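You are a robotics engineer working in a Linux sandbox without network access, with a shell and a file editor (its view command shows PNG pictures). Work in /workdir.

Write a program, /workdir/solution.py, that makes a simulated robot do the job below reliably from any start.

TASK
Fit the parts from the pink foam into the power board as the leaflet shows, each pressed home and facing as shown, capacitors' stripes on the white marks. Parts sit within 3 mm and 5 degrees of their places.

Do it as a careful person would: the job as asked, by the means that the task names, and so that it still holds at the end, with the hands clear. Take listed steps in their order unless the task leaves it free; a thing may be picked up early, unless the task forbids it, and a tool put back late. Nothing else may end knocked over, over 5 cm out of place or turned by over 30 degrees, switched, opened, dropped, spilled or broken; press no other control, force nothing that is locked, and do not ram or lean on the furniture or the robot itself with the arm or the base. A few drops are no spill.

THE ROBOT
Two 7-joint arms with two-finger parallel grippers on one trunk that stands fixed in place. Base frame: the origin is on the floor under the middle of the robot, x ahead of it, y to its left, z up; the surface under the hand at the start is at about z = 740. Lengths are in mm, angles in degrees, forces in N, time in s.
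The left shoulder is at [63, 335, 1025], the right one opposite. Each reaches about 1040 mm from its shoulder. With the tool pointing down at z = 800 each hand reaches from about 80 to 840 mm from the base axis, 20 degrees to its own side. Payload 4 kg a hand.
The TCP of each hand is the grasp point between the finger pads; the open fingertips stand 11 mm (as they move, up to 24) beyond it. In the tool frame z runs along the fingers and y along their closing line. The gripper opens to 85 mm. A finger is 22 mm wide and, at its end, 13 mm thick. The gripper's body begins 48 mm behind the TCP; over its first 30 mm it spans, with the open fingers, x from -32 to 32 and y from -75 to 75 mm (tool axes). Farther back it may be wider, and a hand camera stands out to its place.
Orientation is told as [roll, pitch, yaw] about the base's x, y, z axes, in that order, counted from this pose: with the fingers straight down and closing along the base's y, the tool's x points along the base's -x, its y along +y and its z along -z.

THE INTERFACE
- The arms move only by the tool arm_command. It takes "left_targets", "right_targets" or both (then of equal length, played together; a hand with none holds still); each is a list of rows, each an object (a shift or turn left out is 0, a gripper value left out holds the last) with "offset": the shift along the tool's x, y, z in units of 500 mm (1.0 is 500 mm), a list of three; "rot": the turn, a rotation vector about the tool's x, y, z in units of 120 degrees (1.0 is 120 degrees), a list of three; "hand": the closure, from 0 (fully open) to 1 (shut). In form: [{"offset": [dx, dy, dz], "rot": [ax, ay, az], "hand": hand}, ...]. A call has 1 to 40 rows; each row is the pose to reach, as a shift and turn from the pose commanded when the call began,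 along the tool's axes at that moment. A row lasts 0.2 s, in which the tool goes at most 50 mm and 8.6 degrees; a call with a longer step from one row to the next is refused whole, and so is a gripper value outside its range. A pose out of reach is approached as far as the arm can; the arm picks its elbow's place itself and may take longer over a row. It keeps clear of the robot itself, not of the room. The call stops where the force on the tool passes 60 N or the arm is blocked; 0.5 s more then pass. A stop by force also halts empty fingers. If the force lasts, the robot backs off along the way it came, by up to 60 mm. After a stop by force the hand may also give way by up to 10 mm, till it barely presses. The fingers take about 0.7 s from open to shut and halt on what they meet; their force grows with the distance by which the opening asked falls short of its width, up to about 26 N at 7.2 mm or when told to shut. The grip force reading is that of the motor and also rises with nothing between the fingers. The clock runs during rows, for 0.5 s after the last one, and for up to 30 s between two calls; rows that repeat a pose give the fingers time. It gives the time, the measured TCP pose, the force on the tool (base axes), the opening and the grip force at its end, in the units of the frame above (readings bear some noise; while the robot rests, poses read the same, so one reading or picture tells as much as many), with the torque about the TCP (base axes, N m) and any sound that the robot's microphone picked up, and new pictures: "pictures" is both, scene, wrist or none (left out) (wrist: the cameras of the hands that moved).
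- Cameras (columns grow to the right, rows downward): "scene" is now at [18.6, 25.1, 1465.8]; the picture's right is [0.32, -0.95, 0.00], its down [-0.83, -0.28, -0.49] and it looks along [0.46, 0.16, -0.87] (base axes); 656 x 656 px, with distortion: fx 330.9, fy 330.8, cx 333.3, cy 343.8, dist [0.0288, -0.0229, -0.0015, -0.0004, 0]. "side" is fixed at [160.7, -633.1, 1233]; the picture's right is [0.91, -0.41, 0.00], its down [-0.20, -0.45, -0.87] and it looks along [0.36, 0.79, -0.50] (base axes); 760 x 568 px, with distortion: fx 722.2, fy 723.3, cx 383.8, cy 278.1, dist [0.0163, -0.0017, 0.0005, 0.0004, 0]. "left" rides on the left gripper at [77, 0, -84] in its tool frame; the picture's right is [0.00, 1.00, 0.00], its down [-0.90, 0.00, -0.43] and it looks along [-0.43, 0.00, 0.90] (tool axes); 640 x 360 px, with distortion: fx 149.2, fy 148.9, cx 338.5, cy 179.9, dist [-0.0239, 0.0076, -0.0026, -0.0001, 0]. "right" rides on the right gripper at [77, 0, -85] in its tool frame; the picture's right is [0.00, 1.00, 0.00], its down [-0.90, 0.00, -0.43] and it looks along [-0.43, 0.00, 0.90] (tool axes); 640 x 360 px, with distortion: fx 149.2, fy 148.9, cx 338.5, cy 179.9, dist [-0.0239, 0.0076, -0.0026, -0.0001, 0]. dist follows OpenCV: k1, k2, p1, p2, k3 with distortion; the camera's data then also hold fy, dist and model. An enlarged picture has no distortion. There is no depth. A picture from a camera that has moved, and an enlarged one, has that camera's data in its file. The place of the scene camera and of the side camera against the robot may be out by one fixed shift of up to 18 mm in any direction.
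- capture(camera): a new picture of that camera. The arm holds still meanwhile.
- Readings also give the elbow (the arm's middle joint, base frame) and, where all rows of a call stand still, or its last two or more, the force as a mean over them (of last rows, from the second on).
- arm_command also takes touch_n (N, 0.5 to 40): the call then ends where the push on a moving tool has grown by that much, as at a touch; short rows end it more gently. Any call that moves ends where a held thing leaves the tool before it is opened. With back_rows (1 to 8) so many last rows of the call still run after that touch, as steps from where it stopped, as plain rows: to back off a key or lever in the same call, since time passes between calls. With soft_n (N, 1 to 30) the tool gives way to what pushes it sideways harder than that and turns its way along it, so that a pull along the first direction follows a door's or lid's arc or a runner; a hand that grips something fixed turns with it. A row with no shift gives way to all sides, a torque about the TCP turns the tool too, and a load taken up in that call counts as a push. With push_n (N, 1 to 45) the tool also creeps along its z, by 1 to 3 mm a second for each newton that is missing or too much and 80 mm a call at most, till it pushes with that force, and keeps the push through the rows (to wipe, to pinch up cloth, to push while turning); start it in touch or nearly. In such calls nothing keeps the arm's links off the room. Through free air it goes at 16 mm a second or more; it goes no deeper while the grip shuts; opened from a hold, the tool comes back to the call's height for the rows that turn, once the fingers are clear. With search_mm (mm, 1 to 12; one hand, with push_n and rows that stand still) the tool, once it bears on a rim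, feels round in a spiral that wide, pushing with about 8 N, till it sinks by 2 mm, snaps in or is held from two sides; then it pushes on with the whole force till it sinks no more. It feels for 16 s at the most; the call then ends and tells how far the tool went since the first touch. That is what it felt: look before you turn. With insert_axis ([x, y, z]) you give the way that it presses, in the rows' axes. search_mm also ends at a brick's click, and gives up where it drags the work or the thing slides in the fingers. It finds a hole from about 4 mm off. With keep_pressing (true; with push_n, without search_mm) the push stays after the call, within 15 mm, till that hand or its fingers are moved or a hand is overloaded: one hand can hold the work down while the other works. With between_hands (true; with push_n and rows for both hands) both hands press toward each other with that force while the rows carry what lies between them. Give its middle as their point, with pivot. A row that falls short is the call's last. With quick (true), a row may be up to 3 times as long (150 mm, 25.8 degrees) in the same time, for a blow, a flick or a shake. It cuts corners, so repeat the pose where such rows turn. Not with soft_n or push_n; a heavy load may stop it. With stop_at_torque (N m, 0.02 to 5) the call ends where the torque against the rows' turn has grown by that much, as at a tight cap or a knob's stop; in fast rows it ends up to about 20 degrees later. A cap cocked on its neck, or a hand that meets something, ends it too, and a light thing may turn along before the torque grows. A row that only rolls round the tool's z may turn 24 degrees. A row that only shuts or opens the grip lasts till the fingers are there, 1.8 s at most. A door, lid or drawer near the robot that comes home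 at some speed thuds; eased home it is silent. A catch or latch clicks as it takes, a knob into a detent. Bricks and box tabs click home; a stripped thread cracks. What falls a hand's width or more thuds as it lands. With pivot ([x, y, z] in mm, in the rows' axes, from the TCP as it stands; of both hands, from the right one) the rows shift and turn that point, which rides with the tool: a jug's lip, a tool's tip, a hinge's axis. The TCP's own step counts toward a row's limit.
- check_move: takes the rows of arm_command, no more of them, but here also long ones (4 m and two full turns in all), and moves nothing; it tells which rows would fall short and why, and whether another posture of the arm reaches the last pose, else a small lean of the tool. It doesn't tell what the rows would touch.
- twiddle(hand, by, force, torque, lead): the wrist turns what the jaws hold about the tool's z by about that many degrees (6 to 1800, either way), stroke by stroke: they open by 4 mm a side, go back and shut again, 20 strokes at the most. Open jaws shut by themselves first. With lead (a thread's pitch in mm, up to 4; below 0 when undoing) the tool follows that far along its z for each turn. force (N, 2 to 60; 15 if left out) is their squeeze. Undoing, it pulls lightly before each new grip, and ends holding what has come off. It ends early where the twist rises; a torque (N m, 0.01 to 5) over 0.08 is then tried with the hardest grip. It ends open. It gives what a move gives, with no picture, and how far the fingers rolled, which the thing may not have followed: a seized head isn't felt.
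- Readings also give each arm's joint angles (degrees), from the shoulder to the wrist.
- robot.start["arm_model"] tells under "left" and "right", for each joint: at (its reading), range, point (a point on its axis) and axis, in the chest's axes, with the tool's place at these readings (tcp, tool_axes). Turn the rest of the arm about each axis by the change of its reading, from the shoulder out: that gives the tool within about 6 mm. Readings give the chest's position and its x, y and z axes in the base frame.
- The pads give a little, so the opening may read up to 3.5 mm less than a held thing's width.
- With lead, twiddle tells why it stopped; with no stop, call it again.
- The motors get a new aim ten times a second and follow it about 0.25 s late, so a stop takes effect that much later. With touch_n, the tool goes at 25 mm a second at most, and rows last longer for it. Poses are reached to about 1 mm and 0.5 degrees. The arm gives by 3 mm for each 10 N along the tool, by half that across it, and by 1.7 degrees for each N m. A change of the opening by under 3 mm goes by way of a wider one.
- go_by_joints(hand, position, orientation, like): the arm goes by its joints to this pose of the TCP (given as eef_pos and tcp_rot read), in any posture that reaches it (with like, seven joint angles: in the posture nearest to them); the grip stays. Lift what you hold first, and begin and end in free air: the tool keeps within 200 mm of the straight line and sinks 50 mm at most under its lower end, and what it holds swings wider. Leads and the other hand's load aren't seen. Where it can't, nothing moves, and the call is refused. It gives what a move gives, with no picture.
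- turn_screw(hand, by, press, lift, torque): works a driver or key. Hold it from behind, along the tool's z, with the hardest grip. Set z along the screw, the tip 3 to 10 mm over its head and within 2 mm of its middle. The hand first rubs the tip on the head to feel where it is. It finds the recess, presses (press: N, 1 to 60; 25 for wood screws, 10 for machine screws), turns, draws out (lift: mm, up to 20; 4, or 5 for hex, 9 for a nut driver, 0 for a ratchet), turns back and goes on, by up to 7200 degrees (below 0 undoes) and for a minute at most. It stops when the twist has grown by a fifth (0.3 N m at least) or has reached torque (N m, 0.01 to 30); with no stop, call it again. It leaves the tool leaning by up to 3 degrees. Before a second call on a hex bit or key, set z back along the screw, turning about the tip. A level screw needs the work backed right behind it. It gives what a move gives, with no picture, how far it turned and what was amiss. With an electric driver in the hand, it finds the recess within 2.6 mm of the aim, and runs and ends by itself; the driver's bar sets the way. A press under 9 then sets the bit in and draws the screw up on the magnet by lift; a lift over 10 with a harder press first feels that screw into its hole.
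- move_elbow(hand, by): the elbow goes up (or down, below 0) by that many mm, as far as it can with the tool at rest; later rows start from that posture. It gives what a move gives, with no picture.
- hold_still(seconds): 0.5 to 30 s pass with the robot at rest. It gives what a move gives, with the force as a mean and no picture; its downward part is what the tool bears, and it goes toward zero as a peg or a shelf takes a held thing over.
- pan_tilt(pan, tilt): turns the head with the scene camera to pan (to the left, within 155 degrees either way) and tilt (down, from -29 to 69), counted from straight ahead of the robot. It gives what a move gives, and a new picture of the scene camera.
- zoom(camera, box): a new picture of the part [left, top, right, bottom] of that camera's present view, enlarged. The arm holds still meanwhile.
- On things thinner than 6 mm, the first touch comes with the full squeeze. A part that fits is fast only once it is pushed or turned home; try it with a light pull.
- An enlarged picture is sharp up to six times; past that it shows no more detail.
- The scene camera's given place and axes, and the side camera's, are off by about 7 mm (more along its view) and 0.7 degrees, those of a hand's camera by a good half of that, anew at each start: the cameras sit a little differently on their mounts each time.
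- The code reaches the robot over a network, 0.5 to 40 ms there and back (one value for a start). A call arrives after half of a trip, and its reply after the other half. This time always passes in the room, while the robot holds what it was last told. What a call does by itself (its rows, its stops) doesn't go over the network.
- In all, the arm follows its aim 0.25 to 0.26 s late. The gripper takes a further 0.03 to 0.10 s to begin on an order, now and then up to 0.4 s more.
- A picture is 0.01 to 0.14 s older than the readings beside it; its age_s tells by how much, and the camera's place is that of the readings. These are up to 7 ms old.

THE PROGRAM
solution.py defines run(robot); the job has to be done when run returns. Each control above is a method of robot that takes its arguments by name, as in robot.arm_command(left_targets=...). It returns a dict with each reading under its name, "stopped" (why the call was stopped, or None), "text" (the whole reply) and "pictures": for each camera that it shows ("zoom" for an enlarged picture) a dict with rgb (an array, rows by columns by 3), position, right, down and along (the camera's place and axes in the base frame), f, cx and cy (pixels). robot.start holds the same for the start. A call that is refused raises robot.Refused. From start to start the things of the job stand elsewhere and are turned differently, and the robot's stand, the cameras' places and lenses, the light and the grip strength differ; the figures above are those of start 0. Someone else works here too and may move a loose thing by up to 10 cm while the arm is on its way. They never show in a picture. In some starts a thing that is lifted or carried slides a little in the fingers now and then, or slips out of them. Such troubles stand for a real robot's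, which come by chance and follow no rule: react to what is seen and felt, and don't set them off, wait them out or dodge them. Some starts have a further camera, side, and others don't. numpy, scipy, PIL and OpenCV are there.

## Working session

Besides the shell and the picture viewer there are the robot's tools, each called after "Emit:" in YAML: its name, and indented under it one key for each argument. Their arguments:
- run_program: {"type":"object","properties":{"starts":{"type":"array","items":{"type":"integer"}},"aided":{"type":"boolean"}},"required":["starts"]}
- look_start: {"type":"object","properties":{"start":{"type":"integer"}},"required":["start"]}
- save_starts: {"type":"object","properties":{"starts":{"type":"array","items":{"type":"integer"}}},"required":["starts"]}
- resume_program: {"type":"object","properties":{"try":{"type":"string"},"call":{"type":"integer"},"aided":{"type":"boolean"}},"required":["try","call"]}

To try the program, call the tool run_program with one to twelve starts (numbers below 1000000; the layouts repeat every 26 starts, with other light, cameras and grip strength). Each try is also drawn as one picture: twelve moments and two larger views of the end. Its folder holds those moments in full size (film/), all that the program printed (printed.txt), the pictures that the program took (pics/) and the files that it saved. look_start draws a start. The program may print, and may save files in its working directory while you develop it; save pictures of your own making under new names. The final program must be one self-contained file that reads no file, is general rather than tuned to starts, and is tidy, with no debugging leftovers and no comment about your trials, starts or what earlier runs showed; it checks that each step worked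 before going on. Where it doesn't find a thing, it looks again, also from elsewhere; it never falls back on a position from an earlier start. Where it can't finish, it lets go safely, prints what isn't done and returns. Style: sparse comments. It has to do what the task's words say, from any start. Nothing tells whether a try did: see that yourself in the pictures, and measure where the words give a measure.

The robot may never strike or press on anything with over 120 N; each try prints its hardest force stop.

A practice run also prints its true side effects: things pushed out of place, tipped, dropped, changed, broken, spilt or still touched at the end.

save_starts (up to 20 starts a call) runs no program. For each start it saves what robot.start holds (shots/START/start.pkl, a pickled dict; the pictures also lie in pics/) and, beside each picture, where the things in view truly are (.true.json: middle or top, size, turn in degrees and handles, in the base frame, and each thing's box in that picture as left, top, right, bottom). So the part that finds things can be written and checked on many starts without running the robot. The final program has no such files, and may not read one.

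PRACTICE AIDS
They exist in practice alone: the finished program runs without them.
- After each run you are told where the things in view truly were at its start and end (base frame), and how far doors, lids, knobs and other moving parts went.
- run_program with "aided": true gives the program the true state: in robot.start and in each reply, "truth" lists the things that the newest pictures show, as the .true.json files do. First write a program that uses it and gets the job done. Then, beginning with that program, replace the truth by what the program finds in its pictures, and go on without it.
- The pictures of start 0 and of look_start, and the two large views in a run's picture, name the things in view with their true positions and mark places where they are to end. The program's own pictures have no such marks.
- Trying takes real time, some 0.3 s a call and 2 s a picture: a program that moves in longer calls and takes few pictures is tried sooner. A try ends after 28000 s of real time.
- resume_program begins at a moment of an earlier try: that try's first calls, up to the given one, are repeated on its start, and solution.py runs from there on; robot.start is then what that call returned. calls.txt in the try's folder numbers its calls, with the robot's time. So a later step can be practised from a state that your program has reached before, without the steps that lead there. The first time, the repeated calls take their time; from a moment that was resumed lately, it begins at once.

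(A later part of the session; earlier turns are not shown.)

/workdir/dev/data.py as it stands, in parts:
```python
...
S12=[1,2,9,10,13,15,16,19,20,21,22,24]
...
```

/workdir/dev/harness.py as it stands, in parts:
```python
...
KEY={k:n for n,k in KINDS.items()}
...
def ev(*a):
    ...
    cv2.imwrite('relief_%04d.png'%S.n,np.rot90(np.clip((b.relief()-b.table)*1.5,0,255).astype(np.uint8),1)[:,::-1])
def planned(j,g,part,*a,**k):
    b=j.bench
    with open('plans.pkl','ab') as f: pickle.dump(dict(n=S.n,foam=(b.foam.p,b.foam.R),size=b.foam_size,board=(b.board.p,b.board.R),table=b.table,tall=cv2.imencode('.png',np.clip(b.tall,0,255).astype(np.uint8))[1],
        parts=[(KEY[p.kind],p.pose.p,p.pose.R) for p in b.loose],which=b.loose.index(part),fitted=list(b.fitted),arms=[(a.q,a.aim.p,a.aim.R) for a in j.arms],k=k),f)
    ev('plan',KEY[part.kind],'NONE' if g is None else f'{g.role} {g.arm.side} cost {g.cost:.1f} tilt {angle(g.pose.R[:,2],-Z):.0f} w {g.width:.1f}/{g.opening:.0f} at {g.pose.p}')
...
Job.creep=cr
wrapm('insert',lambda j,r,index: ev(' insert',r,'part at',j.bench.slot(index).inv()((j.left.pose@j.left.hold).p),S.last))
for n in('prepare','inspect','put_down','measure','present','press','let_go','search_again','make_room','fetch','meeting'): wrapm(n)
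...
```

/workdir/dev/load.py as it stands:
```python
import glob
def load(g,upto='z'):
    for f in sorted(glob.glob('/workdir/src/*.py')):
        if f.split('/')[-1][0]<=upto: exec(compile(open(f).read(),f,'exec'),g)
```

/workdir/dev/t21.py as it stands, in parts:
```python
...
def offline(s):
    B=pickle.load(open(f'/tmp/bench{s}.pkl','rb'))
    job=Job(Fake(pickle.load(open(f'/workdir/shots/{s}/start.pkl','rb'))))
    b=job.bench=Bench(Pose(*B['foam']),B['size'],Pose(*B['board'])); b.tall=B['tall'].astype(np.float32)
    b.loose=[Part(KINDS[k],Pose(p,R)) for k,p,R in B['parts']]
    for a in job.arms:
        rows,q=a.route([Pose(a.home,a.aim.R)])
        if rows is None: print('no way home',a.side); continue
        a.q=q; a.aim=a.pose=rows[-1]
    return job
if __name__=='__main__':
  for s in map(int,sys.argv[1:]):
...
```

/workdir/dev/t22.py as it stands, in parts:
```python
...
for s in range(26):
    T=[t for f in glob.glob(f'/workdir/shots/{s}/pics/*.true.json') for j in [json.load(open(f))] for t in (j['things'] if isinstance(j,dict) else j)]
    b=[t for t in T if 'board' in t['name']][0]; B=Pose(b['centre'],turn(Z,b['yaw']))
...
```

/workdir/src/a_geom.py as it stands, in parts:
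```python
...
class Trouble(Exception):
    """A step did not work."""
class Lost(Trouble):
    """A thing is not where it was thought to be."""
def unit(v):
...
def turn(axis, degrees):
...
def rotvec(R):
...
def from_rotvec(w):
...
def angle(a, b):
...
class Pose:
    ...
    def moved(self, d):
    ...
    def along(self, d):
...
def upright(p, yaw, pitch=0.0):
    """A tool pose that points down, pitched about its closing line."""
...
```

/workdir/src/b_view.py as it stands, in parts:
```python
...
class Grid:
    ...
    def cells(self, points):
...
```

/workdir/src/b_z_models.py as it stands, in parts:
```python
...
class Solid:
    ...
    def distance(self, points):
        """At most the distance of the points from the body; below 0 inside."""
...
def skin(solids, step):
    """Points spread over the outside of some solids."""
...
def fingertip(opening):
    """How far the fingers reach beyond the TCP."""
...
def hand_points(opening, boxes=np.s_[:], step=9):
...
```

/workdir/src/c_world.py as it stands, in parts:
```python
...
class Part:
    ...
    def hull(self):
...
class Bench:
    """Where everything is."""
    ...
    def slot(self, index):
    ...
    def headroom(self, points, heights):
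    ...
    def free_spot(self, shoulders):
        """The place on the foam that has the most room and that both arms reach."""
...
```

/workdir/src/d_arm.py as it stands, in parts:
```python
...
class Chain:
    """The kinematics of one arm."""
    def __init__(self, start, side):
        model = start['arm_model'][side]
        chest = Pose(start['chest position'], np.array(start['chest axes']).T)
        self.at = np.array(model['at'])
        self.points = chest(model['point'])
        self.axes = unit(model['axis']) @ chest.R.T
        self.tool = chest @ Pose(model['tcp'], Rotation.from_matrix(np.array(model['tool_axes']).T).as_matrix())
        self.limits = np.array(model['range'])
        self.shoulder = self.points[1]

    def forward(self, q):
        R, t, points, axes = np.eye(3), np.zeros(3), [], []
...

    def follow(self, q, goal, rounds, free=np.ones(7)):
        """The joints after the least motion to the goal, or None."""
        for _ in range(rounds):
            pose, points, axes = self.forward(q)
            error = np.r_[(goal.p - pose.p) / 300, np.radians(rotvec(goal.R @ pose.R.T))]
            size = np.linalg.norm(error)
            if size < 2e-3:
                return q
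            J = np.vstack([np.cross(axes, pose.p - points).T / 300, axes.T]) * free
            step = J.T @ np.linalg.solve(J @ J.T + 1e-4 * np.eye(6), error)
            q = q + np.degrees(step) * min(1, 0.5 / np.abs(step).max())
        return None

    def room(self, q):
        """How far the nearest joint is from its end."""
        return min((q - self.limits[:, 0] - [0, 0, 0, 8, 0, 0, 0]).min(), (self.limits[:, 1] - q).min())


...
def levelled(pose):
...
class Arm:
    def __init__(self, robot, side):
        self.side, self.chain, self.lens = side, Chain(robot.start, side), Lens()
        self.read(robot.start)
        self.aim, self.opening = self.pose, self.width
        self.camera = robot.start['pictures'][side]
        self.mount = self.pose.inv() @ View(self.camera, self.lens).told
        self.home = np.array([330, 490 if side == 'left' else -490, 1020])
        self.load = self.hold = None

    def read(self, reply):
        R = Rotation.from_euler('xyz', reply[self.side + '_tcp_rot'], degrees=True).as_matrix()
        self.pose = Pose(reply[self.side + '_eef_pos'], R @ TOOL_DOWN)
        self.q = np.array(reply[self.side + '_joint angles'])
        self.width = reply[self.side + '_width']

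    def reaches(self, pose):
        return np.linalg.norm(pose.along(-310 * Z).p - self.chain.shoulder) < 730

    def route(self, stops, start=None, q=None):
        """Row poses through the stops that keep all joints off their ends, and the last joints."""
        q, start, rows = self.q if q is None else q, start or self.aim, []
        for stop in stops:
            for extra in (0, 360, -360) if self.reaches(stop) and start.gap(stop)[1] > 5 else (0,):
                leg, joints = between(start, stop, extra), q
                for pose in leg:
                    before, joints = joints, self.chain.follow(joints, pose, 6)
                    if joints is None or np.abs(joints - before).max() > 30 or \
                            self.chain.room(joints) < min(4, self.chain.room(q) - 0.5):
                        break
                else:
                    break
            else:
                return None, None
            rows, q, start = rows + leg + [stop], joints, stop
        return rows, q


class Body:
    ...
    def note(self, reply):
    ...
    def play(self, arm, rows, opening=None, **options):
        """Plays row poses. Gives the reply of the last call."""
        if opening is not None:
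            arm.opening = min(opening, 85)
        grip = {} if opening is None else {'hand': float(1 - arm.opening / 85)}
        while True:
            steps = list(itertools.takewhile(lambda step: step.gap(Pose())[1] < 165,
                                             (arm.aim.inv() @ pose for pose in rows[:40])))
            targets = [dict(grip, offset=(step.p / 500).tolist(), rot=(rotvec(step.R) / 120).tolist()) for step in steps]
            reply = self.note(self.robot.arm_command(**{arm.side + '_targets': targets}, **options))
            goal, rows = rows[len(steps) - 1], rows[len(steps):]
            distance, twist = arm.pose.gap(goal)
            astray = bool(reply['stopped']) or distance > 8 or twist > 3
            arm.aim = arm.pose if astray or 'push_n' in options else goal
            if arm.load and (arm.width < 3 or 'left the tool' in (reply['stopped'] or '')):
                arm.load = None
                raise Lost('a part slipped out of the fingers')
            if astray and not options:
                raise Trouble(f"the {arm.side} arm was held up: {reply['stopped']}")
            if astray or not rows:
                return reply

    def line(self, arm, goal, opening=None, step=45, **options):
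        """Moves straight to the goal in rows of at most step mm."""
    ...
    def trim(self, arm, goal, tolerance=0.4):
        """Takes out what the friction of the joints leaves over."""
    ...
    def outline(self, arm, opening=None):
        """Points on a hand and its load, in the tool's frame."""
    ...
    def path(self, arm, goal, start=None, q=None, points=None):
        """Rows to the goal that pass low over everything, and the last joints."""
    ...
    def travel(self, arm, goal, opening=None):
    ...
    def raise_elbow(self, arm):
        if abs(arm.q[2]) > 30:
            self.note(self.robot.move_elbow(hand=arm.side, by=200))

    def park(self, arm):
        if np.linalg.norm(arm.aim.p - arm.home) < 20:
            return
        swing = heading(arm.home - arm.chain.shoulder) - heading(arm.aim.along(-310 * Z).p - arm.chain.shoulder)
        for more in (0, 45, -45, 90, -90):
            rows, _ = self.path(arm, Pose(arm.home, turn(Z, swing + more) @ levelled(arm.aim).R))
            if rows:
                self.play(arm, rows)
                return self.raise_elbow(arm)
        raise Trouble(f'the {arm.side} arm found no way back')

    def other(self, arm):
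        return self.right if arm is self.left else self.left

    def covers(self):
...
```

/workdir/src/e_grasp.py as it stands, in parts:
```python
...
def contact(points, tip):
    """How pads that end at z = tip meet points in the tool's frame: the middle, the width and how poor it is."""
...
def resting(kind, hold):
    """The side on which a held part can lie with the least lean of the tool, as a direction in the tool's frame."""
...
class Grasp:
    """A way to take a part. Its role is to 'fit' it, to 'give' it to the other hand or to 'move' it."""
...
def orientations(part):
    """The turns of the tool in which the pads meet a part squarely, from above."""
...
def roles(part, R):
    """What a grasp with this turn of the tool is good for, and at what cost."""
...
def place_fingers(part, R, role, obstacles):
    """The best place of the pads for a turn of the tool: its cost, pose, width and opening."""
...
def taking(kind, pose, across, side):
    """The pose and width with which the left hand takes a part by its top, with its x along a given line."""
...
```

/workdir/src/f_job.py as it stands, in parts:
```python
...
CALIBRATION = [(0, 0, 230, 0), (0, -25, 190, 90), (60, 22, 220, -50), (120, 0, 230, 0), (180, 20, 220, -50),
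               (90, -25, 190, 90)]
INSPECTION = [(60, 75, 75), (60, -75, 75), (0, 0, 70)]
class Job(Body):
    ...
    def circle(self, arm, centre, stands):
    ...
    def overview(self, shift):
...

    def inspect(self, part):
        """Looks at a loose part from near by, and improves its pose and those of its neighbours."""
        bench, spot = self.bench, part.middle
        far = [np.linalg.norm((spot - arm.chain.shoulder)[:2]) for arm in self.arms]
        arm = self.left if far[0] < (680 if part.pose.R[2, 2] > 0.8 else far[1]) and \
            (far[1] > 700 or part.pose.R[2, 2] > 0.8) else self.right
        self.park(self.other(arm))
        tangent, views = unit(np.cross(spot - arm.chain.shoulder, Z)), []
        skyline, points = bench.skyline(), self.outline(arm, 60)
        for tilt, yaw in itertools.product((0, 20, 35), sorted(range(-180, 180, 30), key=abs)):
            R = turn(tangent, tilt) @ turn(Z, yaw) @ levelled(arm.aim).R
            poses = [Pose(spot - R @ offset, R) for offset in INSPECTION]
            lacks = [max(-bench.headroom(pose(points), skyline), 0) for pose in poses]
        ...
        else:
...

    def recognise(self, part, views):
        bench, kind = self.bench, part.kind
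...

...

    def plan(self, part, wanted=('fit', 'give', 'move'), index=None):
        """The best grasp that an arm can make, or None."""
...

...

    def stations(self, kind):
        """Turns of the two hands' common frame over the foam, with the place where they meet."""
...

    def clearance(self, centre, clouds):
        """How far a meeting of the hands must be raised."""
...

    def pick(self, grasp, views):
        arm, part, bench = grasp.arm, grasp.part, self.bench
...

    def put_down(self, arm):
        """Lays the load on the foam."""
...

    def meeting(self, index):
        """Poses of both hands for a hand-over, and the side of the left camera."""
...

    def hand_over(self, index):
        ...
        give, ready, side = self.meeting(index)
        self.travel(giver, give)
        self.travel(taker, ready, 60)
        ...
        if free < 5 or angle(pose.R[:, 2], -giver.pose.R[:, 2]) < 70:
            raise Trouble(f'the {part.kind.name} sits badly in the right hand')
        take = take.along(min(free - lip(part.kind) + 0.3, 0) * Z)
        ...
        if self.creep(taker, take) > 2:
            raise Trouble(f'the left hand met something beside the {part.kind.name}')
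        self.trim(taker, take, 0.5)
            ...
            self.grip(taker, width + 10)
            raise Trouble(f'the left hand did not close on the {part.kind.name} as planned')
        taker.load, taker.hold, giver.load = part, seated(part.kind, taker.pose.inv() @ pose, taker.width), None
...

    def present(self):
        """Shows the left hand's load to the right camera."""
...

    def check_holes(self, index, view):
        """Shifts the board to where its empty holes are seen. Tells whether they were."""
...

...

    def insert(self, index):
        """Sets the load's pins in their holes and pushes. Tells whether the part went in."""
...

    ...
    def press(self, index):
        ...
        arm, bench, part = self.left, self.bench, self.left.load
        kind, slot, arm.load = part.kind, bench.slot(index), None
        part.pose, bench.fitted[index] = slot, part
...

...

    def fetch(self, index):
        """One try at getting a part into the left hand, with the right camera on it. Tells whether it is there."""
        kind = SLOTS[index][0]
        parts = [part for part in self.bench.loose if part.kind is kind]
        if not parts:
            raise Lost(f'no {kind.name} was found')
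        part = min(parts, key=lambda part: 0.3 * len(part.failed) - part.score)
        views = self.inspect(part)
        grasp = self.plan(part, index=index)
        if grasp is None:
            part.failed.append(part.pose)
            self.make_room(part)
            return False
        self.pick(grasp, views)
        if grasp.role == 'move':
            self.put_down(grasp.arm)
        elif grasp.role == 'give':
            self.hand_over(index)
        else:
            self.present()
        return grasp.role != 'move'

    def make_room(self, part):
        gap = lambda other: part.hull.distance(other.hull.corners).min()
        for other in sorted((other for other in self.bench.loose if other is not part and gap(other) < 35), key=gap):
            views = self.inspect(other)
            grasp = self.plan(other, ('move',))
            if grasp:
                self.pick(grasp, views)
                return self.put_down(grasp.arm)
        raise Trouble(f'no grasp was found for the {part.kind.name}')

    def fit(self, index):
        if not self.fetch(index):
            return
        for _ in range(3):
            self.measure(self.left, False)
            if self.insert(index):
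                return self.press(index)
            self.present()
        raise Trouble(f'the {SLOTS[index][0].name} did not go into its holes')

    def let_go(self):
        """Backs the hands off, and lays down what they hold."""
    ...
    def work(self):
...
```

```bash
cd /workdir && python3 - <<'E'
s=open('/workdir/src/d_arm.py').read()
s=s.replace('''        self.limits = np.array(model['range'])
''','''        self.limits = np.array(model['range'])
        self.limits[3] += 6, 3
        self.limits[5, 0] = 8
''')
s=s.replace("return min((q - self.limits[:, 0] - [0, 0, 0, 8, 0, 0, 0]).min(), (self.limits[:, 1] - q).min())","return min((q - self.limits[:, 0]).min(), (self.limits[:, 1] - q).min())")
s=s.replace("    def follow(self, q, goal, rounds, free=np.ones(7)):","    def follow(self, q, goal):").replace("for _ in range(rounds):","for _ in range(6):").replace("axes.T]) * free","axes.T])").replace("self.chain.follow(joints, pose, 6)","self.chain.follow(joints, pose)")
s=s.replace('''        self.home = np.array([330, 490 if side == 'left' else -490, 1020])
''','''        self.sign = 1 if side == 'left' else -1
        self.home = np.array([480, 560 * self.sign, 970])
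''')
s=s.replace('''    def reaches(self, pose):
        return np.linalg.norm(pose.along(-310 * Z).p - self.chain.shoulder) < 730
''','''    def stretch(self, pose):
        """The distance from the shoulder to the wrist."""
        return np.linalg.norm(pose.along(-310 * Z).p - self.chain.shoulder)

    def reaches(self, pose):
        return 250 < self.stretch(pose) < 731

    def strain(self, point):
        """How awkward it is to reach straight down to a point."""
        stretch = self.stretch(upright(point + 30 * Z, 0))
        return max(290 - stretch, stretch - 680, 0) / 40
''')
s=s.replace('''        if abs(arm.q[2]) > 30:
''','''        _, (_, shoulder, _, elbow, _, wrist, _), _ = arm.chain.forward(arm.q)
        if abs((elbow - shoulder) @ unit(np.cross(wrist - shoulder, Z))) > 60:
''')
s=s.replace('''                self.play(arm, rows)
                return self.raise_elbow(arm)
        raise Trouble(f'the {arm.side} arm found no way back')
''','''                self.play(arm, rows)
                return self.raise_elbow(arm)
        self.line(arm, Pose(arm.aim.p * [1, 1, 0] + 950 * Z, arm.aim.R), touch_n=20)
        self.note(self.robot.go_by_joints(hand=arm.side, position=arm.home.tolist(), orientation=[0, 0, 180],
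                                          like=[-30 * arm.sign, 25, 0, 90, 0, 65, 0]))
        arm.aim = arm.pose
''')
open('/workdir/src/d_arm.py','w').write(s)

s=open('/workdir/src/f_job.py').read()
a=s.index("    def inspect(self, part):"); b=s.index("    def recognise(self")
s=s[:a]+'''    def inspect(self, part, preferred):
        """Looks at a loose part from near by, and improves its pose and those of its neighbours."""
        spot, skyline, points = part.middle, self.bench.skyline(), hand_points(60)
        tries = itertools.product(self.arms, (0, 20, -20, 35), range(-180, 180, 30))
        for arm, tilt, yaw in sorted(tries, key=lambda t: abs(t[1]) + abs(t[2]) / 20 + 25 * (t[0] is not preferred)):
            R = turn(unit(np.cross(spot - arm.chain.shoulder, Z)), tilt) @ turn(Z, yaw) @ levelled(arm.aim).R
            poses = [Pose(spot - R @ offset, R) for offset in INSPECTION]
            lacks = [max(-self.bench.headroom(pose(points), skyline), 0) for pose in poses]
            poses = [pose.moved(lack * Z) for pose, lack in zip(poses, lacks)]
            if max(lacks) < 45 and all(map(arm.reaches, poses)):
                rows, q = self.path(arm, poses[0], points=points)
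                if rows and arm.route(poses[1:], poses[0], q)[0]:
                    break
        else:
            raise Trouble(f'the {part.kind.name} is out of reach')
        self.park(self.other(arm))
        views = []
        for pose in poses:
            self.travel(arm, pose, 60)
            views.append(self.look(arm, spot))
        self.raise_elbow(arm)
        self.recognise(part, views)

'''+s[b:]
a=s.index("    def plan(self"); b=s.index("    def stations(self")
s=s[:a]+'''    def takers(self, index):
        """The arms that can seat a part in a slot, with how awkward that is."""
        spot = self.bench.slot(index).p
        return {arm: arm.strain(spot) + (arm is self.right) / 2 for arm in self.arms
                if arm.reaches(upright(spot + 30 * Z, 0)) and arm.reaches(upright(spot + 90 * Z, 0))}

    def plan(self, part, index=None):
        """The best grasp that an arm can make, or None. Without a slot, the part is only to be moved."""
        takers = {} if index is None else self.takers(index)
        hands = {'fit': takers, 'give': {self.other(arm): cost for arm, cost in takers.items()},
                 'move': {arm: arm.strain(part.middle) / 10 for arm in self.arms}}
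        options = [(cost + more, role, arm, R) for R in orientations(part) for role, cost in roles(part, R)
                   for arm, more in hands[role].items() if arm.reaches(Pose(part.middle, R).along(-HOVER * Z))]
        obstacles, relief, best = self.bench.obstacles(part), self.bench.relief(part), None
        for cost, role, arm, R in sorted(options, key=lambda option: option[0]):
            if best and cost >= best.cost:
                break
            poor, *place = place_fingers(part, R, role, obstacles)
            if place and self.bench.headroom(place[0](hand_points(place[2], np.s_[9:])), relief) > 8:
                cost += poor + 2.5 * sum(gap < 8 and twist < 20 for gap, twist in map(place[0].gap, part.failed))
                grasp = Grasp(arm, role, part, *place, cost)
                if (not best or cost < best.cost) and self.feasible(grasp, index):
                    best = grasp
        return best

    def feasible(self, grasp, index):
        arm = grasp.arm
        rows, q = self.path(arm, grasp.hover, points=hand_points(max(grasp.opening, arm.width)))
        if rows and arm.route([grasp.pose, grasp.pose.moved((HOVER - 10) * Z)], grasp.hover, q)[0]:
            return grasp.role != 'fit' or bool(self.seat_poses(arm, index, grasp.hold, grasp.opening, grasp.hover, q))
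        return False

    def seat_poses(self, arm, index, hold, opening, start=None, q=None):
        """The poses of a hand that seat its part, the nearest first."""
        bench, found = self.bench, []
        for spin in (0,) if SLOTS[index][0].faces else (0, 180):
            goal = bench.slot(index) @ Pose(R=turn(Z, spin)) @ hold.inv()
            rows, end = self.path(arm, goal.moved(HOVER * Z), start, q)
            if rows and arm.route([goal], rows[-1], end)[0] and \\
                    bench.headroom(goal(hand_points(opening, step=4)), bench.relief()) > 0:
                found.append((len(rows) + max(abs(end[6]) - 150, 0) * 3, goal))
        return [goal for _, goal in sorted(found, key=lambda item: item[0])]

'''+s[b:]
s=s.replace("    def pick(self, grasp, views):","    def pick(self, grasp):")
a=s.index("    def meeting(self"); b=s.index("        self.travel(giver, give)")
s=s[:a]+'''    def meeting(self, giver, index):
        """Poses of both hands for a hand-over, and the side of the taker's camera."""
        taker, kind, hold = self.other(giver), giver.load.kind, giver.hold
        apart = angle(hold.R[:, 2], -Z)
        for (lean, centre), share in itertools.product(self.stations(), (0.5, 0.35, 0.65)):
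            R = lean @ turn(X, taker.sign * share * apart) @ upright(centre, taker.sign * 90).R
            give = Pose(centre - R @ hold(kind.middle), R)
            for side in (1, -1):
                take, width = taking(kind, give @ hold, give.R[:, 1], side)
                rise = self.clearance(centre, [give(self.outline(giver)), take(hand_points(width + 10))]) * Z
                ready = take.moved(rise).along(-HOVER * Z)
                rows, q = self.path(taker, ready, points=hand_points(60))
                if rows and taker.chain.room(q) > 12 and self.can_stand(giver, give.moved(rise)) and \\
                        self.seat_poses(taker, index, take.inv() @ give @ hold, width + 6, ready, q):
                    return give.moved(rise), ready, side
        raise Trouble(f'there is no way to hand the {kind.name} over')

    def can_stand(self, arm, pose):
        rows, q = self.path(arm, pose)
        return bool(rows) and arm.chain.room(q) > 12

    def hand_over(self, giver, index):
        taker, part = self.other(giver), giver.load
        give, ready, side = self.meeting(giver, index)
'''+s[b:]
s=s.replace("def stations(self, kind):","def stations(self):")
s=s.replace("sits badly in the right hand","sits badly in the hand").replace("f'the left hand met something beside","f'the taking hand met something beside").replace("f'the left hand did not close","f'the taking hand did not close")
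a=s.index("    def present(self"); b=s.index("    def check_holes(self")
s=s[:a]+'''    def present(self, arm):
        """Shows a hand's load to the other hand's camera."""
        other, kind, hold = self.other(arm), arm.load.kind, arm.hold
        self.park(other)
        for (lean, centre), yaw in itertools.product(self.stations(), (180, 0)):
            R = lean @ turn(X, -45 * arm.sign) @ upright(centre, yaw).R
            show = Pose(centre - R @ hold(kind.middle), R)
            R = lean @ turn(X, 45 * arm.sign) @ upright(centre, 90 * arm.sign).R
            watch = Pose(centre, R).along((8, 0, -45 - kind.radius))
            rise = self.clearance(centre, [show(self.outline(arm)), watch(hand_points(60))]) * Z
            if self.can_stand(arm, show.moved(rise)) and self.can_stand(other, watch.moved(rise)):
                self.travel(arm, show.moved(rise))
                return self.travel(other, watch.moved(rise), 60)
        raise Trouble(f'there is no way to show the {kind.name} to the other hand')

'''+s[b:]
a=s.index("    def insert(self"); b=s.index("        kind, slot, arm.load = part.kind")
s=s[:a]+'''    def insert(self, arm, index):
        """Sets the load's pins in their holes and pushes. Tells whether the part went in."""
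        bench, kind = self.bench, arm.load.kind
        self.line(arm, arm.aim.along(-25 * Z))
        if arm is self.right:
            self.park(self.left)
        goals = self.seat_poses(arm, index, arm.hold, arm.width + 6)
        if not goals:
            raise Trouble(f'there is no way to seat the {kind.name}')
        seat = bench.board.inv() @ goals[0]
        aside = goals[0].moved((HOVER + 5) * Z - (25 + kind.radius / 2) * levelled(goals[0]).R[:, 0])
        self.travel(arm, aside if self.path(arm, aside)[0] else goals[0].moved(HOVER * Z))
        self.check_holes(index, self.look(arm, bench.slot(index).p, 3))
        goal = bench.board @ seat
        self.travel(arm, goal.moved(HOVER * Z))
        self.line(arm, goal.moved((PIN + 12) * Z))
        if self.creep(arm, goal.moved((PIN + 2.5) * Z)) < 1.5:
            self.trim(arm, goal.moved((PIN + 2.5) * Z), 0.3)
            reply = self.play(arm, [arm.aim] * 3, push_n=15, search_mm=3, insert_axis=(-arm.aim.R[2]).tolist())
            miss = arm.pose.p - goal.p
            if np.linalg.norm(miss[:2]) < 3.5 and miss[2] < (4 if 'snap' in reply['text'] else 1.5):
                return True
        self.line(arm, arm.aim.moved(HOVER * Z), step=10)
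        return False

    def press(self, arm, index):
        """Lets go of the part, presses it home and checks how it stands."""
        bench, part = self.bench, arm.load
'''+s[b:]
a=s.index("    def fetch(self"); b=s.index("    def let_go(self")
s=s[:a]+'''    def fetch(self, index):
        """One try at bringing a part, held by its top, before both cameras. Gives the arm that holds it, if any."""
        kind, takers = SLOTS[index][0], self.takers(index)
        parts = [part for part in self.bench.loose if part.kind is kind]
        if not parts:
            raise Lost(f'no {kind.name} was found')
        part, taker = min(parts, key=lambda part: 0.3 * len(part.failed) - part.score), min(takers, key=takers.get)
        self.inspect(part, taker if part.pose.R[2, 2] > 0.8 else self.other(taker))
        grasp = self.plan(part, index)
        if grasp is None:
            part.failed.append(part.pose)
            return self.make_room(part)
        self.pick(grasp)
        if grasp.role == 'move':
            return self.put_down(grasp.arm)
        if grasp.role == 'give':
            self.hand_over(grasp.arm, index)
            return self.other(grasp.arm)
        self.present(grasp.arm)
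        return grasp.arm

    def make_room(self, part):
        gap = lambda other: part.hull.distance(other.hull.corners).min()
        for other in sorted((other for other in self.bench.loose if other is not part and gap(other) < 35), key=gap):
            self.inspect(other, self.right)
            grasp = self.plan(other)
            if grasp:
                self.pick(grasp)
                return self.put_down(grasp.arm)
        raise Trouble(f'no grasp was found for the {part.kind.name}')

    def fit(self, index):
        arm = self.fetch(index)
        for _ in range(3) if arm else ():
            self.measure(arm, False)
            if self.insert(arm, index):
                return self.press(arm, index)
            self.present(arm)
        if arm:
            raise Trouble(f'the {SLOTS[index][0].name} did not go into its holes')

'''+s[b:]
open('/workdir/src/f_job.py','w').write(s)
s=open('/workdir/dev/harness.py').read()
s=s.replace("lambda j,r,index: ev(' insert',r,'part at',j.bench.slot(index).inv()((j.left.pose@j.left.hold).p),S.last)","lambda j,r,arm,index: ev(' insert',r,arm.side,'part at',j.bench.slot(index).inv()((arm.pose@arm.hold).p),S.last)")
s=s.replace("k=k),f)","a=a_),f)").replace("def planned(j,g,part,*a,**k):","def planned(j,g,part,*a_):")
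open('/workdir/dev/harness.py','w').write(s)
E
cat > dev/fake.py <<'E'
"""Kinematic stand-in for the robot, to test planning and routing without vision."""
from data2 import *
import json, collections, traceback
class Refused(Exception): pass
class FakeRobot:
    Refused=Refused
    def __init__(s,start):
        s.start=start; s.ch={h:Chain(start,h) for h in('left','right')}; s.q={h:np.array(start[h+'_joint angles']) for h in s.ch}
        s.aim={h:s.ch[h].forward(s.q[h])[0] for h in s.ch}; s.w={h:85. for h in s.ch}; s.t=0; s.job=None; s.jumps=0; s.ext=[]; s.near=1e9
    def reply(s,text='',stopped=None):
        r={'stopped':stopped,'text':text}
        for h in s.ch:
            p=s.aim[h]; r[h+'_eef_pos']=p.p; r[h+'_tcp_rot']=Rotation.from_matrix(p.R@TOOL_DOWN).as_euler('xyz',degrees=True); r[h+'_joint angles']=s.q[h]; r[h+'_width']=s.w[h]
        return r
    def links(s,h):
        pose,pts,_=s.ch[h].forward(s.q[h]); P=[pts[1],pts[3],pts[5],pose.along(-150*Z).p]
        return np.vstack([np.linspace(a,b,8) for a,b in zip(P,P[1:])])
    def arm_command(s,**kw):
        h='left' if 'left_targets' in kw else 'right'; rows=kw[h+'_targets']; base=last=s.aim[h]; s.t+=0.5+0.2*len(rows); assert 0<len(rows)<=40
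        for row in rows:
            pose=base@Pose(np.array(row['offset'])*500,from_rotvec(np.array(row['rot'])*120)); d,a=pose.gap(last); assert d<=50 and a<=8.6,(d,a)
            for t in(.5,1):
                mid=Pose(last.p+(pose.p-last.p)*t,from_rotvec(rotvec(pose.R@last.R.T)*t)@last.R); q=s.ch[h].follow(s.q[h],mid)
                if q is None or np.abs(q).max()>175 or q[3]>145 or abs(q[5])>117: print('   FAKE: falls short',h,q,pose.p); s.aim[h]=last; return s.reply(stopped='short')
                s.q[h]=q
            last=pose; s.ext.append(s.q[h])
            gap=np.linalg.norm(s.links('left')[:,None]-s.links('right'),axis=-1).min(); s.near=min(s.near,gap)
        s.aim[h]=last
        if 'hand' in rows[-1]:
            s.w[h]=85*(1-rows[-1]['hand']); j=s.job
            if s.w[h]<1:
                for p in j.bench.loose+[a.load for a in j.arms if a.load]:
                    pose=next((s.aim[a.side]@a.hold for a in j.arms if a.load is p),p.pose); pts=(last.inv()@pose)(p.kind.skin)
                    if np.linalg.norm(pts.mean(0)-[0,0,22])<p.kind.radius+12:
                        m,w,_=contact(pts,fingertip(20))
                        if abs(m)<5: s.w[h]=max(s.w[h],w)
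        if 'push_n' in kw: s.aim[h]=last.moved(-(PIN+2.5)*Z); s.t+=2; return s.reply('snap','sank')
        return s.reply()
    def move_elbow(s,hand,by):
        ch,q=s.ch[hand],s.q[hand]; s.t+=2
        for _ in range(60):
            pose,pts,axes=ch.forward(q); J=np.vstack([np.cross(axes,pose.p-pts).T/300,axes.T]); n=np.linalg.svd(J)[2][-1]
            c=[ch.follow(q+k*n,s.aim[hand]) for k in(3,-3)]; c=[x for x in c if x is not None and np.abs(x).max()<175]
            best=max(c+[q],key=lambda x:ch.forward(x)[1][3][2])
            if best is q: break
            q=best
        s.q[hand]=q; return s.reply()
    def go_by_joints(s,hand,position,orientation,like):
        s.jumps+=1; print('   FAKE: jump',hand,s.q[hand],s.aim[hand].p); goal=upright(position,orientation[2]); q=np.array(like,float)
        for _ in range(5): q=s.ch[hand].follow(q,goal) if s.ch[hand].follow(q,goal) is not None else q+[0,0,0,0,0,0,20]
        s.q[hand]=q; s.aim[hand]=goal; return s.reply()
class FakeJob(Job):
    def look(s,*a): s.robot.t+=.1
    def look_wide(s,*a): pass
    def recognise(s,*a): pass
    def measure(s,*a): pass
    def check_holes(s,*a): return True
    def search_again(s): s.overview(np.zeros(3))
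    def prepare(s):
        n=len(s.overview(np.zeros(3))); a=len(s.circle(s.left,s.bench.board.p,CALIBRATION)); s.park(s.left); b=len(s.circle(s.right,s.bench.foam.p,CALIBRATION))
        if (n,a,b)!=(6,6,6): print('   views',n,a,b)
    def plan(s,part,index=None):
        g=Job.plan(s,part,index); s.story.append(KEY[part.kind]+':'+('NONE' if g is None else g.role[0]+g.arm.side[0].upper()+'%.0f'%g.cost)); return g
    def creep(s,arm,goal,touch=5):
        s.line(arm,goal.moved({3:4,12:6,5:0}[touch]*Z),step=3); return 0
Bench.sights=lambda *a,**k:[1]
def refine(kind,sights,pose,*a,**k): return pose,1
def settle(kind,sights,pose,*a,**k): return pose,1,1
import data; data.refine=refine; data.settle=settle
def layout(s,donor=None):
    B=pickle.load(open(f'/tmp/bench{donor or s}.pkl','rb')); start=pickle.load(open(f'/workdir/shots/{s}/start.pkl','rb'))
    r=FakeRobot(start); job=r.job=FakeJob(r); job.story=[]; foam,board=Pose(*B['foam']),Pose(*B['board']); d=np.zeros(3)
    if donor:
        T=[t for f in glob.glob(f'/workdir/shots/{s}/pics/*.true.json') for j in [json.load(open(f))] for t in (j['things'] if isinstance(j,dict) else j)]
        b=[t for t in T if 'board' in t['name']][0]; board=Pose([*b['centre'][:2],770],turn(Z,b['yaw']))
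        d=(np.array([t for t in T if 'rect' in t['name']][0]['centre'])-[20,25,0]-foam.p)*[1,1,0]
    b=job.bench=Bench(foam.moved(d),B['size'],board); b.tall=B['tall'].astype(np.float32)
    b.loose=[Part(KINDS[k],Pose(p+d,R)) for k,p,R in B['parts']]
    for p in b.loose:
        if not donor and abs(p.pose.R[2,2])<0.15 or donor:
            pts=p.pose(p.kind.skin); p.pose=p.pose.moved(max((b.floor[b.grid.cells(pts)]-pts[:,2])[p.kind.skin[:,2]>0].max(),0)*Z*(abs(p.pose.R[2,2])<0.15)*(np.ptp(b.floor[b.grid.cells(pts)])<1))
    return job
if __name__=='__main__':
    for a in sys.argv[1:]:
        s=int(a); t=time.process_time(); job=layout(s,None if s in S12 else 2); print('==',s,flush=True)
        try: job.work()
        except Trouble as e: print('   stopped',e)
        except Exception: traceback.print_exc()
        E=np.array(job.robot.ext)
        print('  ',len(job.bench.fitted),'t %.0f cpu %.0f'%(job.robot.t,time.process_time()-t),'arms gap %.0f'%job.robot.near,'j3 %.0f..%.0f j5 %.0f..%.0f'%(E[:,2].min(),E[:,2].max(),E[:,4].min(),E[:,4].max()),' '.join(job.story),flush=True)
E
cd dev && (OMP_NUM_THREADS=1 timeout 560 python3 fake.py 2 10 1 9 > /tmp/f1.txt 2>&1 & OMP_NUM_THREADS=1 timeout 560 python3 fake.py 13 15 16 19 > /tmp/f2.txt 2>&1; wait); cat /tmp/f1.txt /tmp/f2.txt | uniq -c | cut -c1-400
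```

```text
      1 == 2
      1    19 t 1098 cpu 51 arms gap 190 j3 -93..85 j5 -103..114 AC:gL3 DC:gR2 C4:mL3 C4:gR1 CX:gR1 CX:gR1 BD:fL0 RY:gR1 C3:gR1 C3:gR1 C2:gR1 C2:gR2 C2:fL1 LF:gR0 LF:gR0 T2:mL3 T2:gR1 T1:fL0 HS:gR1 HS:gR1 C1:gR0
      1 == 10
      1    views 6 5 6
      1    19 t 1084 cpu 46 arms gap 91 j3 -73..112 j5 -107..74 AC:gL3 DC:gR2 C4:gR3 CX:gR2 CX:gL2 BD:fR1 RY:fL0 C3:mL4 C3:gR1 C3:gR1 C2:gR1 C2:fL1 C2:gR2 LF:gL2 LF:gL1 T2:gR1 T1:fL0 HS:gR0 HS:gR0 C1:gR1
      1 == 1
      1    19 t 1169 cpu 48 arms gap 166 j3 -96..98 j5 -94..75 AC:NONE C2:mL3 AC:gR5 DC:gR2 C4:mR4 C4:gR1 CX:mL5 CX:mL7 CX:gR1 CX:gR1 BD:fL0 RY:gR1 C3:gR1 C3:gR3 C2:gR0 C2:mL3 C2:gR1 C2:gR0 LF:gR0 LF:gR0 T2:gR1 T1:fR2 HS:gR0 HS:gR1 C1:gR0
      1 == 9
      1 trying again: there is no place to put the mains capacitor down
      1    stopped there is no place to put the mains capacitor down
      1    4 t 298 cpu 13 arms gap 253 j3 -61..63 j5 -68..44 AC:gR2 DC:gR2 C4:mR4 C4:gR1 CX:gR1 CX:mR6
      1 == 13
      1    views 6 5 6
     19 trying again: no grasp was found for the mains connector
      1    stopped a step of the leaflet could not be finished
      1    0 t 216 cpu 17 arms gap 333 j3 -89..51 j5 -26..75 AC:NONE CX:mL4 AC:NONE AC:NONE AC:NONE AC:NONE AC:NONE AC:NONE AC:NONE AC:NONE AC:NONE AC:NONE AC:NONE AC:NONE AC:NONE AC:NONE AC:NONE AC:NONE AC:NONE AC:NONE AC:NONE
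      1 == 15
      1    FAKE: jump left [-42.85  33.06 -68.76 129.21 149.26 -11.22  85.6 ] [415.94  88.04 950.  ]
     22 trying again: no grasp was found for the film capacitor
      1    stopped a step of the leaflet could not be finished
      1    2 t 376 cpu 38 arms gap 224 j3 -69..51 j5 -67..160 AC:fL1 DC:gR2 C4:NONE CX:mL4 C4:NONE T2:mL5 C4:NONE C4:NONE C4:NONE C4:NONE C4:NONE C4:NONE C4:NONE C4:NONE C4:NONE C4:NONE C4:NONE C4:NONE C4:NONE C4:NONE C4:NONE C4:NONE C4:NONE C4:NONE C4:NONE C4:NONE C4:NONE C4:NONE
      1 == 16
      1 trying again: there is no place to put the output connector down
      1    stopped there is no place to put the output connector down
      1    1 t 112 cpu 5 arms gap 254 j3 -71..63 j5 -72..48 AC:gR2 DC:mR5
      1 == 19
      1    19 t 1238 cpu 50 arms gap 199 j3 -92..82 j5 -86..81 AC:mR3 AC:gR2 DC:gR2 C4:mL6 C4:gR1 CX:gR1 CX:mR8 CX:gR1 BD:fL0 RY:gR1 C3:gR1 C3:mL5 C3:gR1 C2:mL3 C2:mL6 C2:gR1 C2:gR0 C2:gR0 LF:gR4 LF:gR0 T2:mL3 T2:gR1 T1:fL0 HS:gR1 HS:gR1 C1:gR0
```

```bash
cd /workdir/dev && cat > t23.py <<'E'
from fake import *
for s,key in((13,'AC'),(15,'C4'),(1,'AC')):
    job=layout(s); b=job.bench
    for p in b.loose:
        if p.kind is KINDS[key]:
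            print(s,key,p.middle,'axes\n',p.pose.R.T,'far',[np.linalg.norm((p.middle-a.chain.shoulder)[:2]).round() for a in job.arms],'foam',b.foam.inv()(p.middle),b.foam_size/2,'tall',b.tall[b.grid.cells(p.middle+np.array([[0,0,0],[15,0,0],[-15,0,0],[0,15,0],[0,-15,0],[40,0,0]]))])
            print('  near',[(KEY[o.kind],(o.middle-p.middle).round()) for o in b.loose if o is not p and np.linalg.norm(o.middle-p.middle)<55])
            ob=b.obstacles(p)
            for R in orientations(p):
                c=place_fingers(p,R,'move',ob)
                if len(c)>1: print('    ',R[:,2],R[:,1],'%.1f'%c[0],[int(a.stretch(c[1].along(-HOVER*Z))) for a in job.arms],'%.0f'%b.headroom(c[1](hand_points(c[3],np.s_[9:])),b.relief(p)))
E
OMP_NUM_THREADS=1 python3 t23.py; cd ..; python3 - <<'E'
import cv2,numpy as np
a=[cv2.imread(f'/workdir/pics/s{s}.png') for s in (13,15)]
cv2.imwrite('/workdir/pics/tmp.png',np.vstack([x[:,:961] for x in a]))
E
```

```text
13 AC [314.41 -15.76 749.33] axes
 [[-1.    0.05 -0.03]
 [-0.01 -0.72 -0.69]
 [-0.06 -0.69  0.72]] far [np.float64(432.0), np.float64(408.0)] foam [  4.24 109.59  -3.94] [133.  97.] tall [0. 0. 0. 0. 0. 0.]
  near []
15 C4 [391.46 141.36 745.17] axes
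 [[ 0.01 -1.    0.01]
 [-0.02  0.01  1.  ]
 [-1.   -0.01 -0.02]] far [np.float64(385.0), np.float64(580.0)] foam [160.36  82.54  -8.24] [132.  97.] tall [0. 0. 0. 0. 0. 0.]
  near []
1 AC [ 535.39 -138.12  749.09] axes
 [[-0.18 -0.03  0.98]
 [-0.6   0.79 -0.09]
 [-0.78 -0.61 -0.16]] far [np.float64(671.0), np.float64(511.0)] foam [  31.88 -110.39   -3.75] [133.  98.] tall [0. 0. 0. 0. 0. 0.]
  near [('C2', array([20., 15., -0.]))]
```

View /workdir/pics/tmp.png

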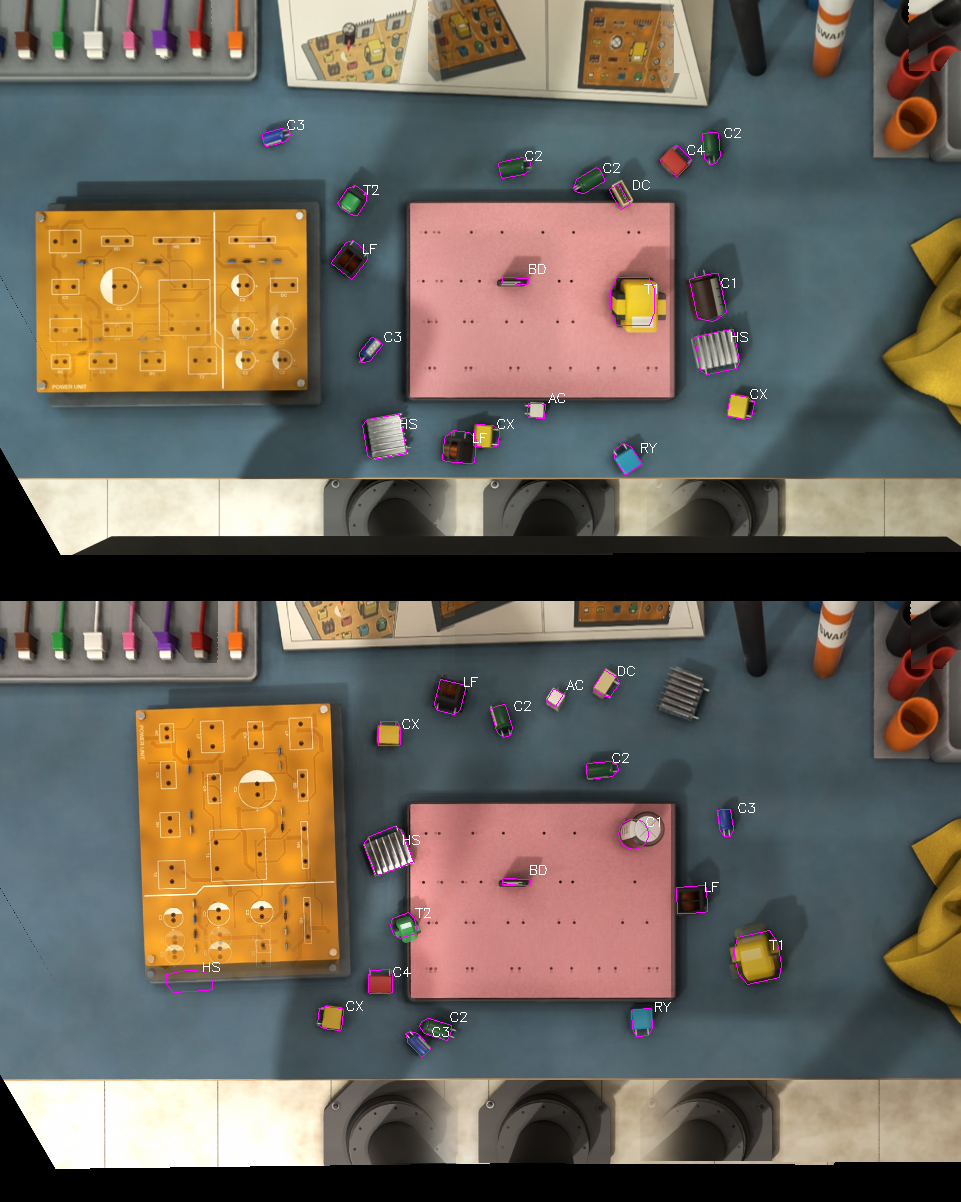

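```bash
cd /workdir/dev && cat > t24.py <<'E'
from fake import *
job=layout(16); b=job.bench
try: job.work()
except Trouble as e: print(e)
arm=job.right; part,hold=arm.load,arm.hold
spot,down=b.free_spot([a.chain.shoulder for a in job.arms]),resting(part.kind,hold); print(spot,down,hold.p,hold.R,arm.aim.R,arm.q)
pitch = np.clip(np.degrees(np.arctan2(down[0], down[2])), -45, 45); points,relief=job.outline(arm),b.relief()
for yaw in range(-180,180,30):
    R = turn(Z, yaw) @ levelled(arm.aim).R @ turn(Y, -pitch)
    goal = Pose(spot - R @ hold(part.kind.middle), R); goal=goal.moved(-b.headroom(goal(points), relief)*Z)
    print(yaw,goal(hold(part.kind.skin))[:,2].min()-spot[2],arm.stretch(goal),bool(job.path(arm, goal.moved(HOVER * Z))[0]))
E
OMP_NUM_THREADS=1 python3 t24.py
```

```text
trying again: there is no place to put the output connector down
there is no place to put the output connector down
[531.   -45.   753.16] [-0.5  -0.    0.87] [ 0.46 -3.61 15.85] [[ 0.87  0.5   0.  ]
 [-0.    0.    1.  ]
 [ 0.5  -0.87  0.  ]] [[ 0.14 -0.99 -0.03]
 [-0.99 -0.14 -0.01]
 [ 0.    0.03 -1.  ]] [  0.16  41.56   1.33  84.14  -0.64  55.81 -80.81]
-180 8.097918719581457 510.4624556959689 True
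-150 8.097918719581457 594.2516780743746 True
-120 8.097918719581457 664.0955145749831 True
-90 8.097918719581457 707.5915782264309 True
-60 8.097918719581457 718.4270139981909 True
-30 8.097918719581457 695.1526633205581 True
0 8.097918719581457 640.937565292166 True
30 8.097918719581457 564.1257168252466 True
60 8.097918719581457 479.94794384307653 True
90 8.097918719581457 413.1428804915284 False
120 8.097918719581457 393.9993741561676 False
150 8.097918719581457 433.7460731305164 True
```

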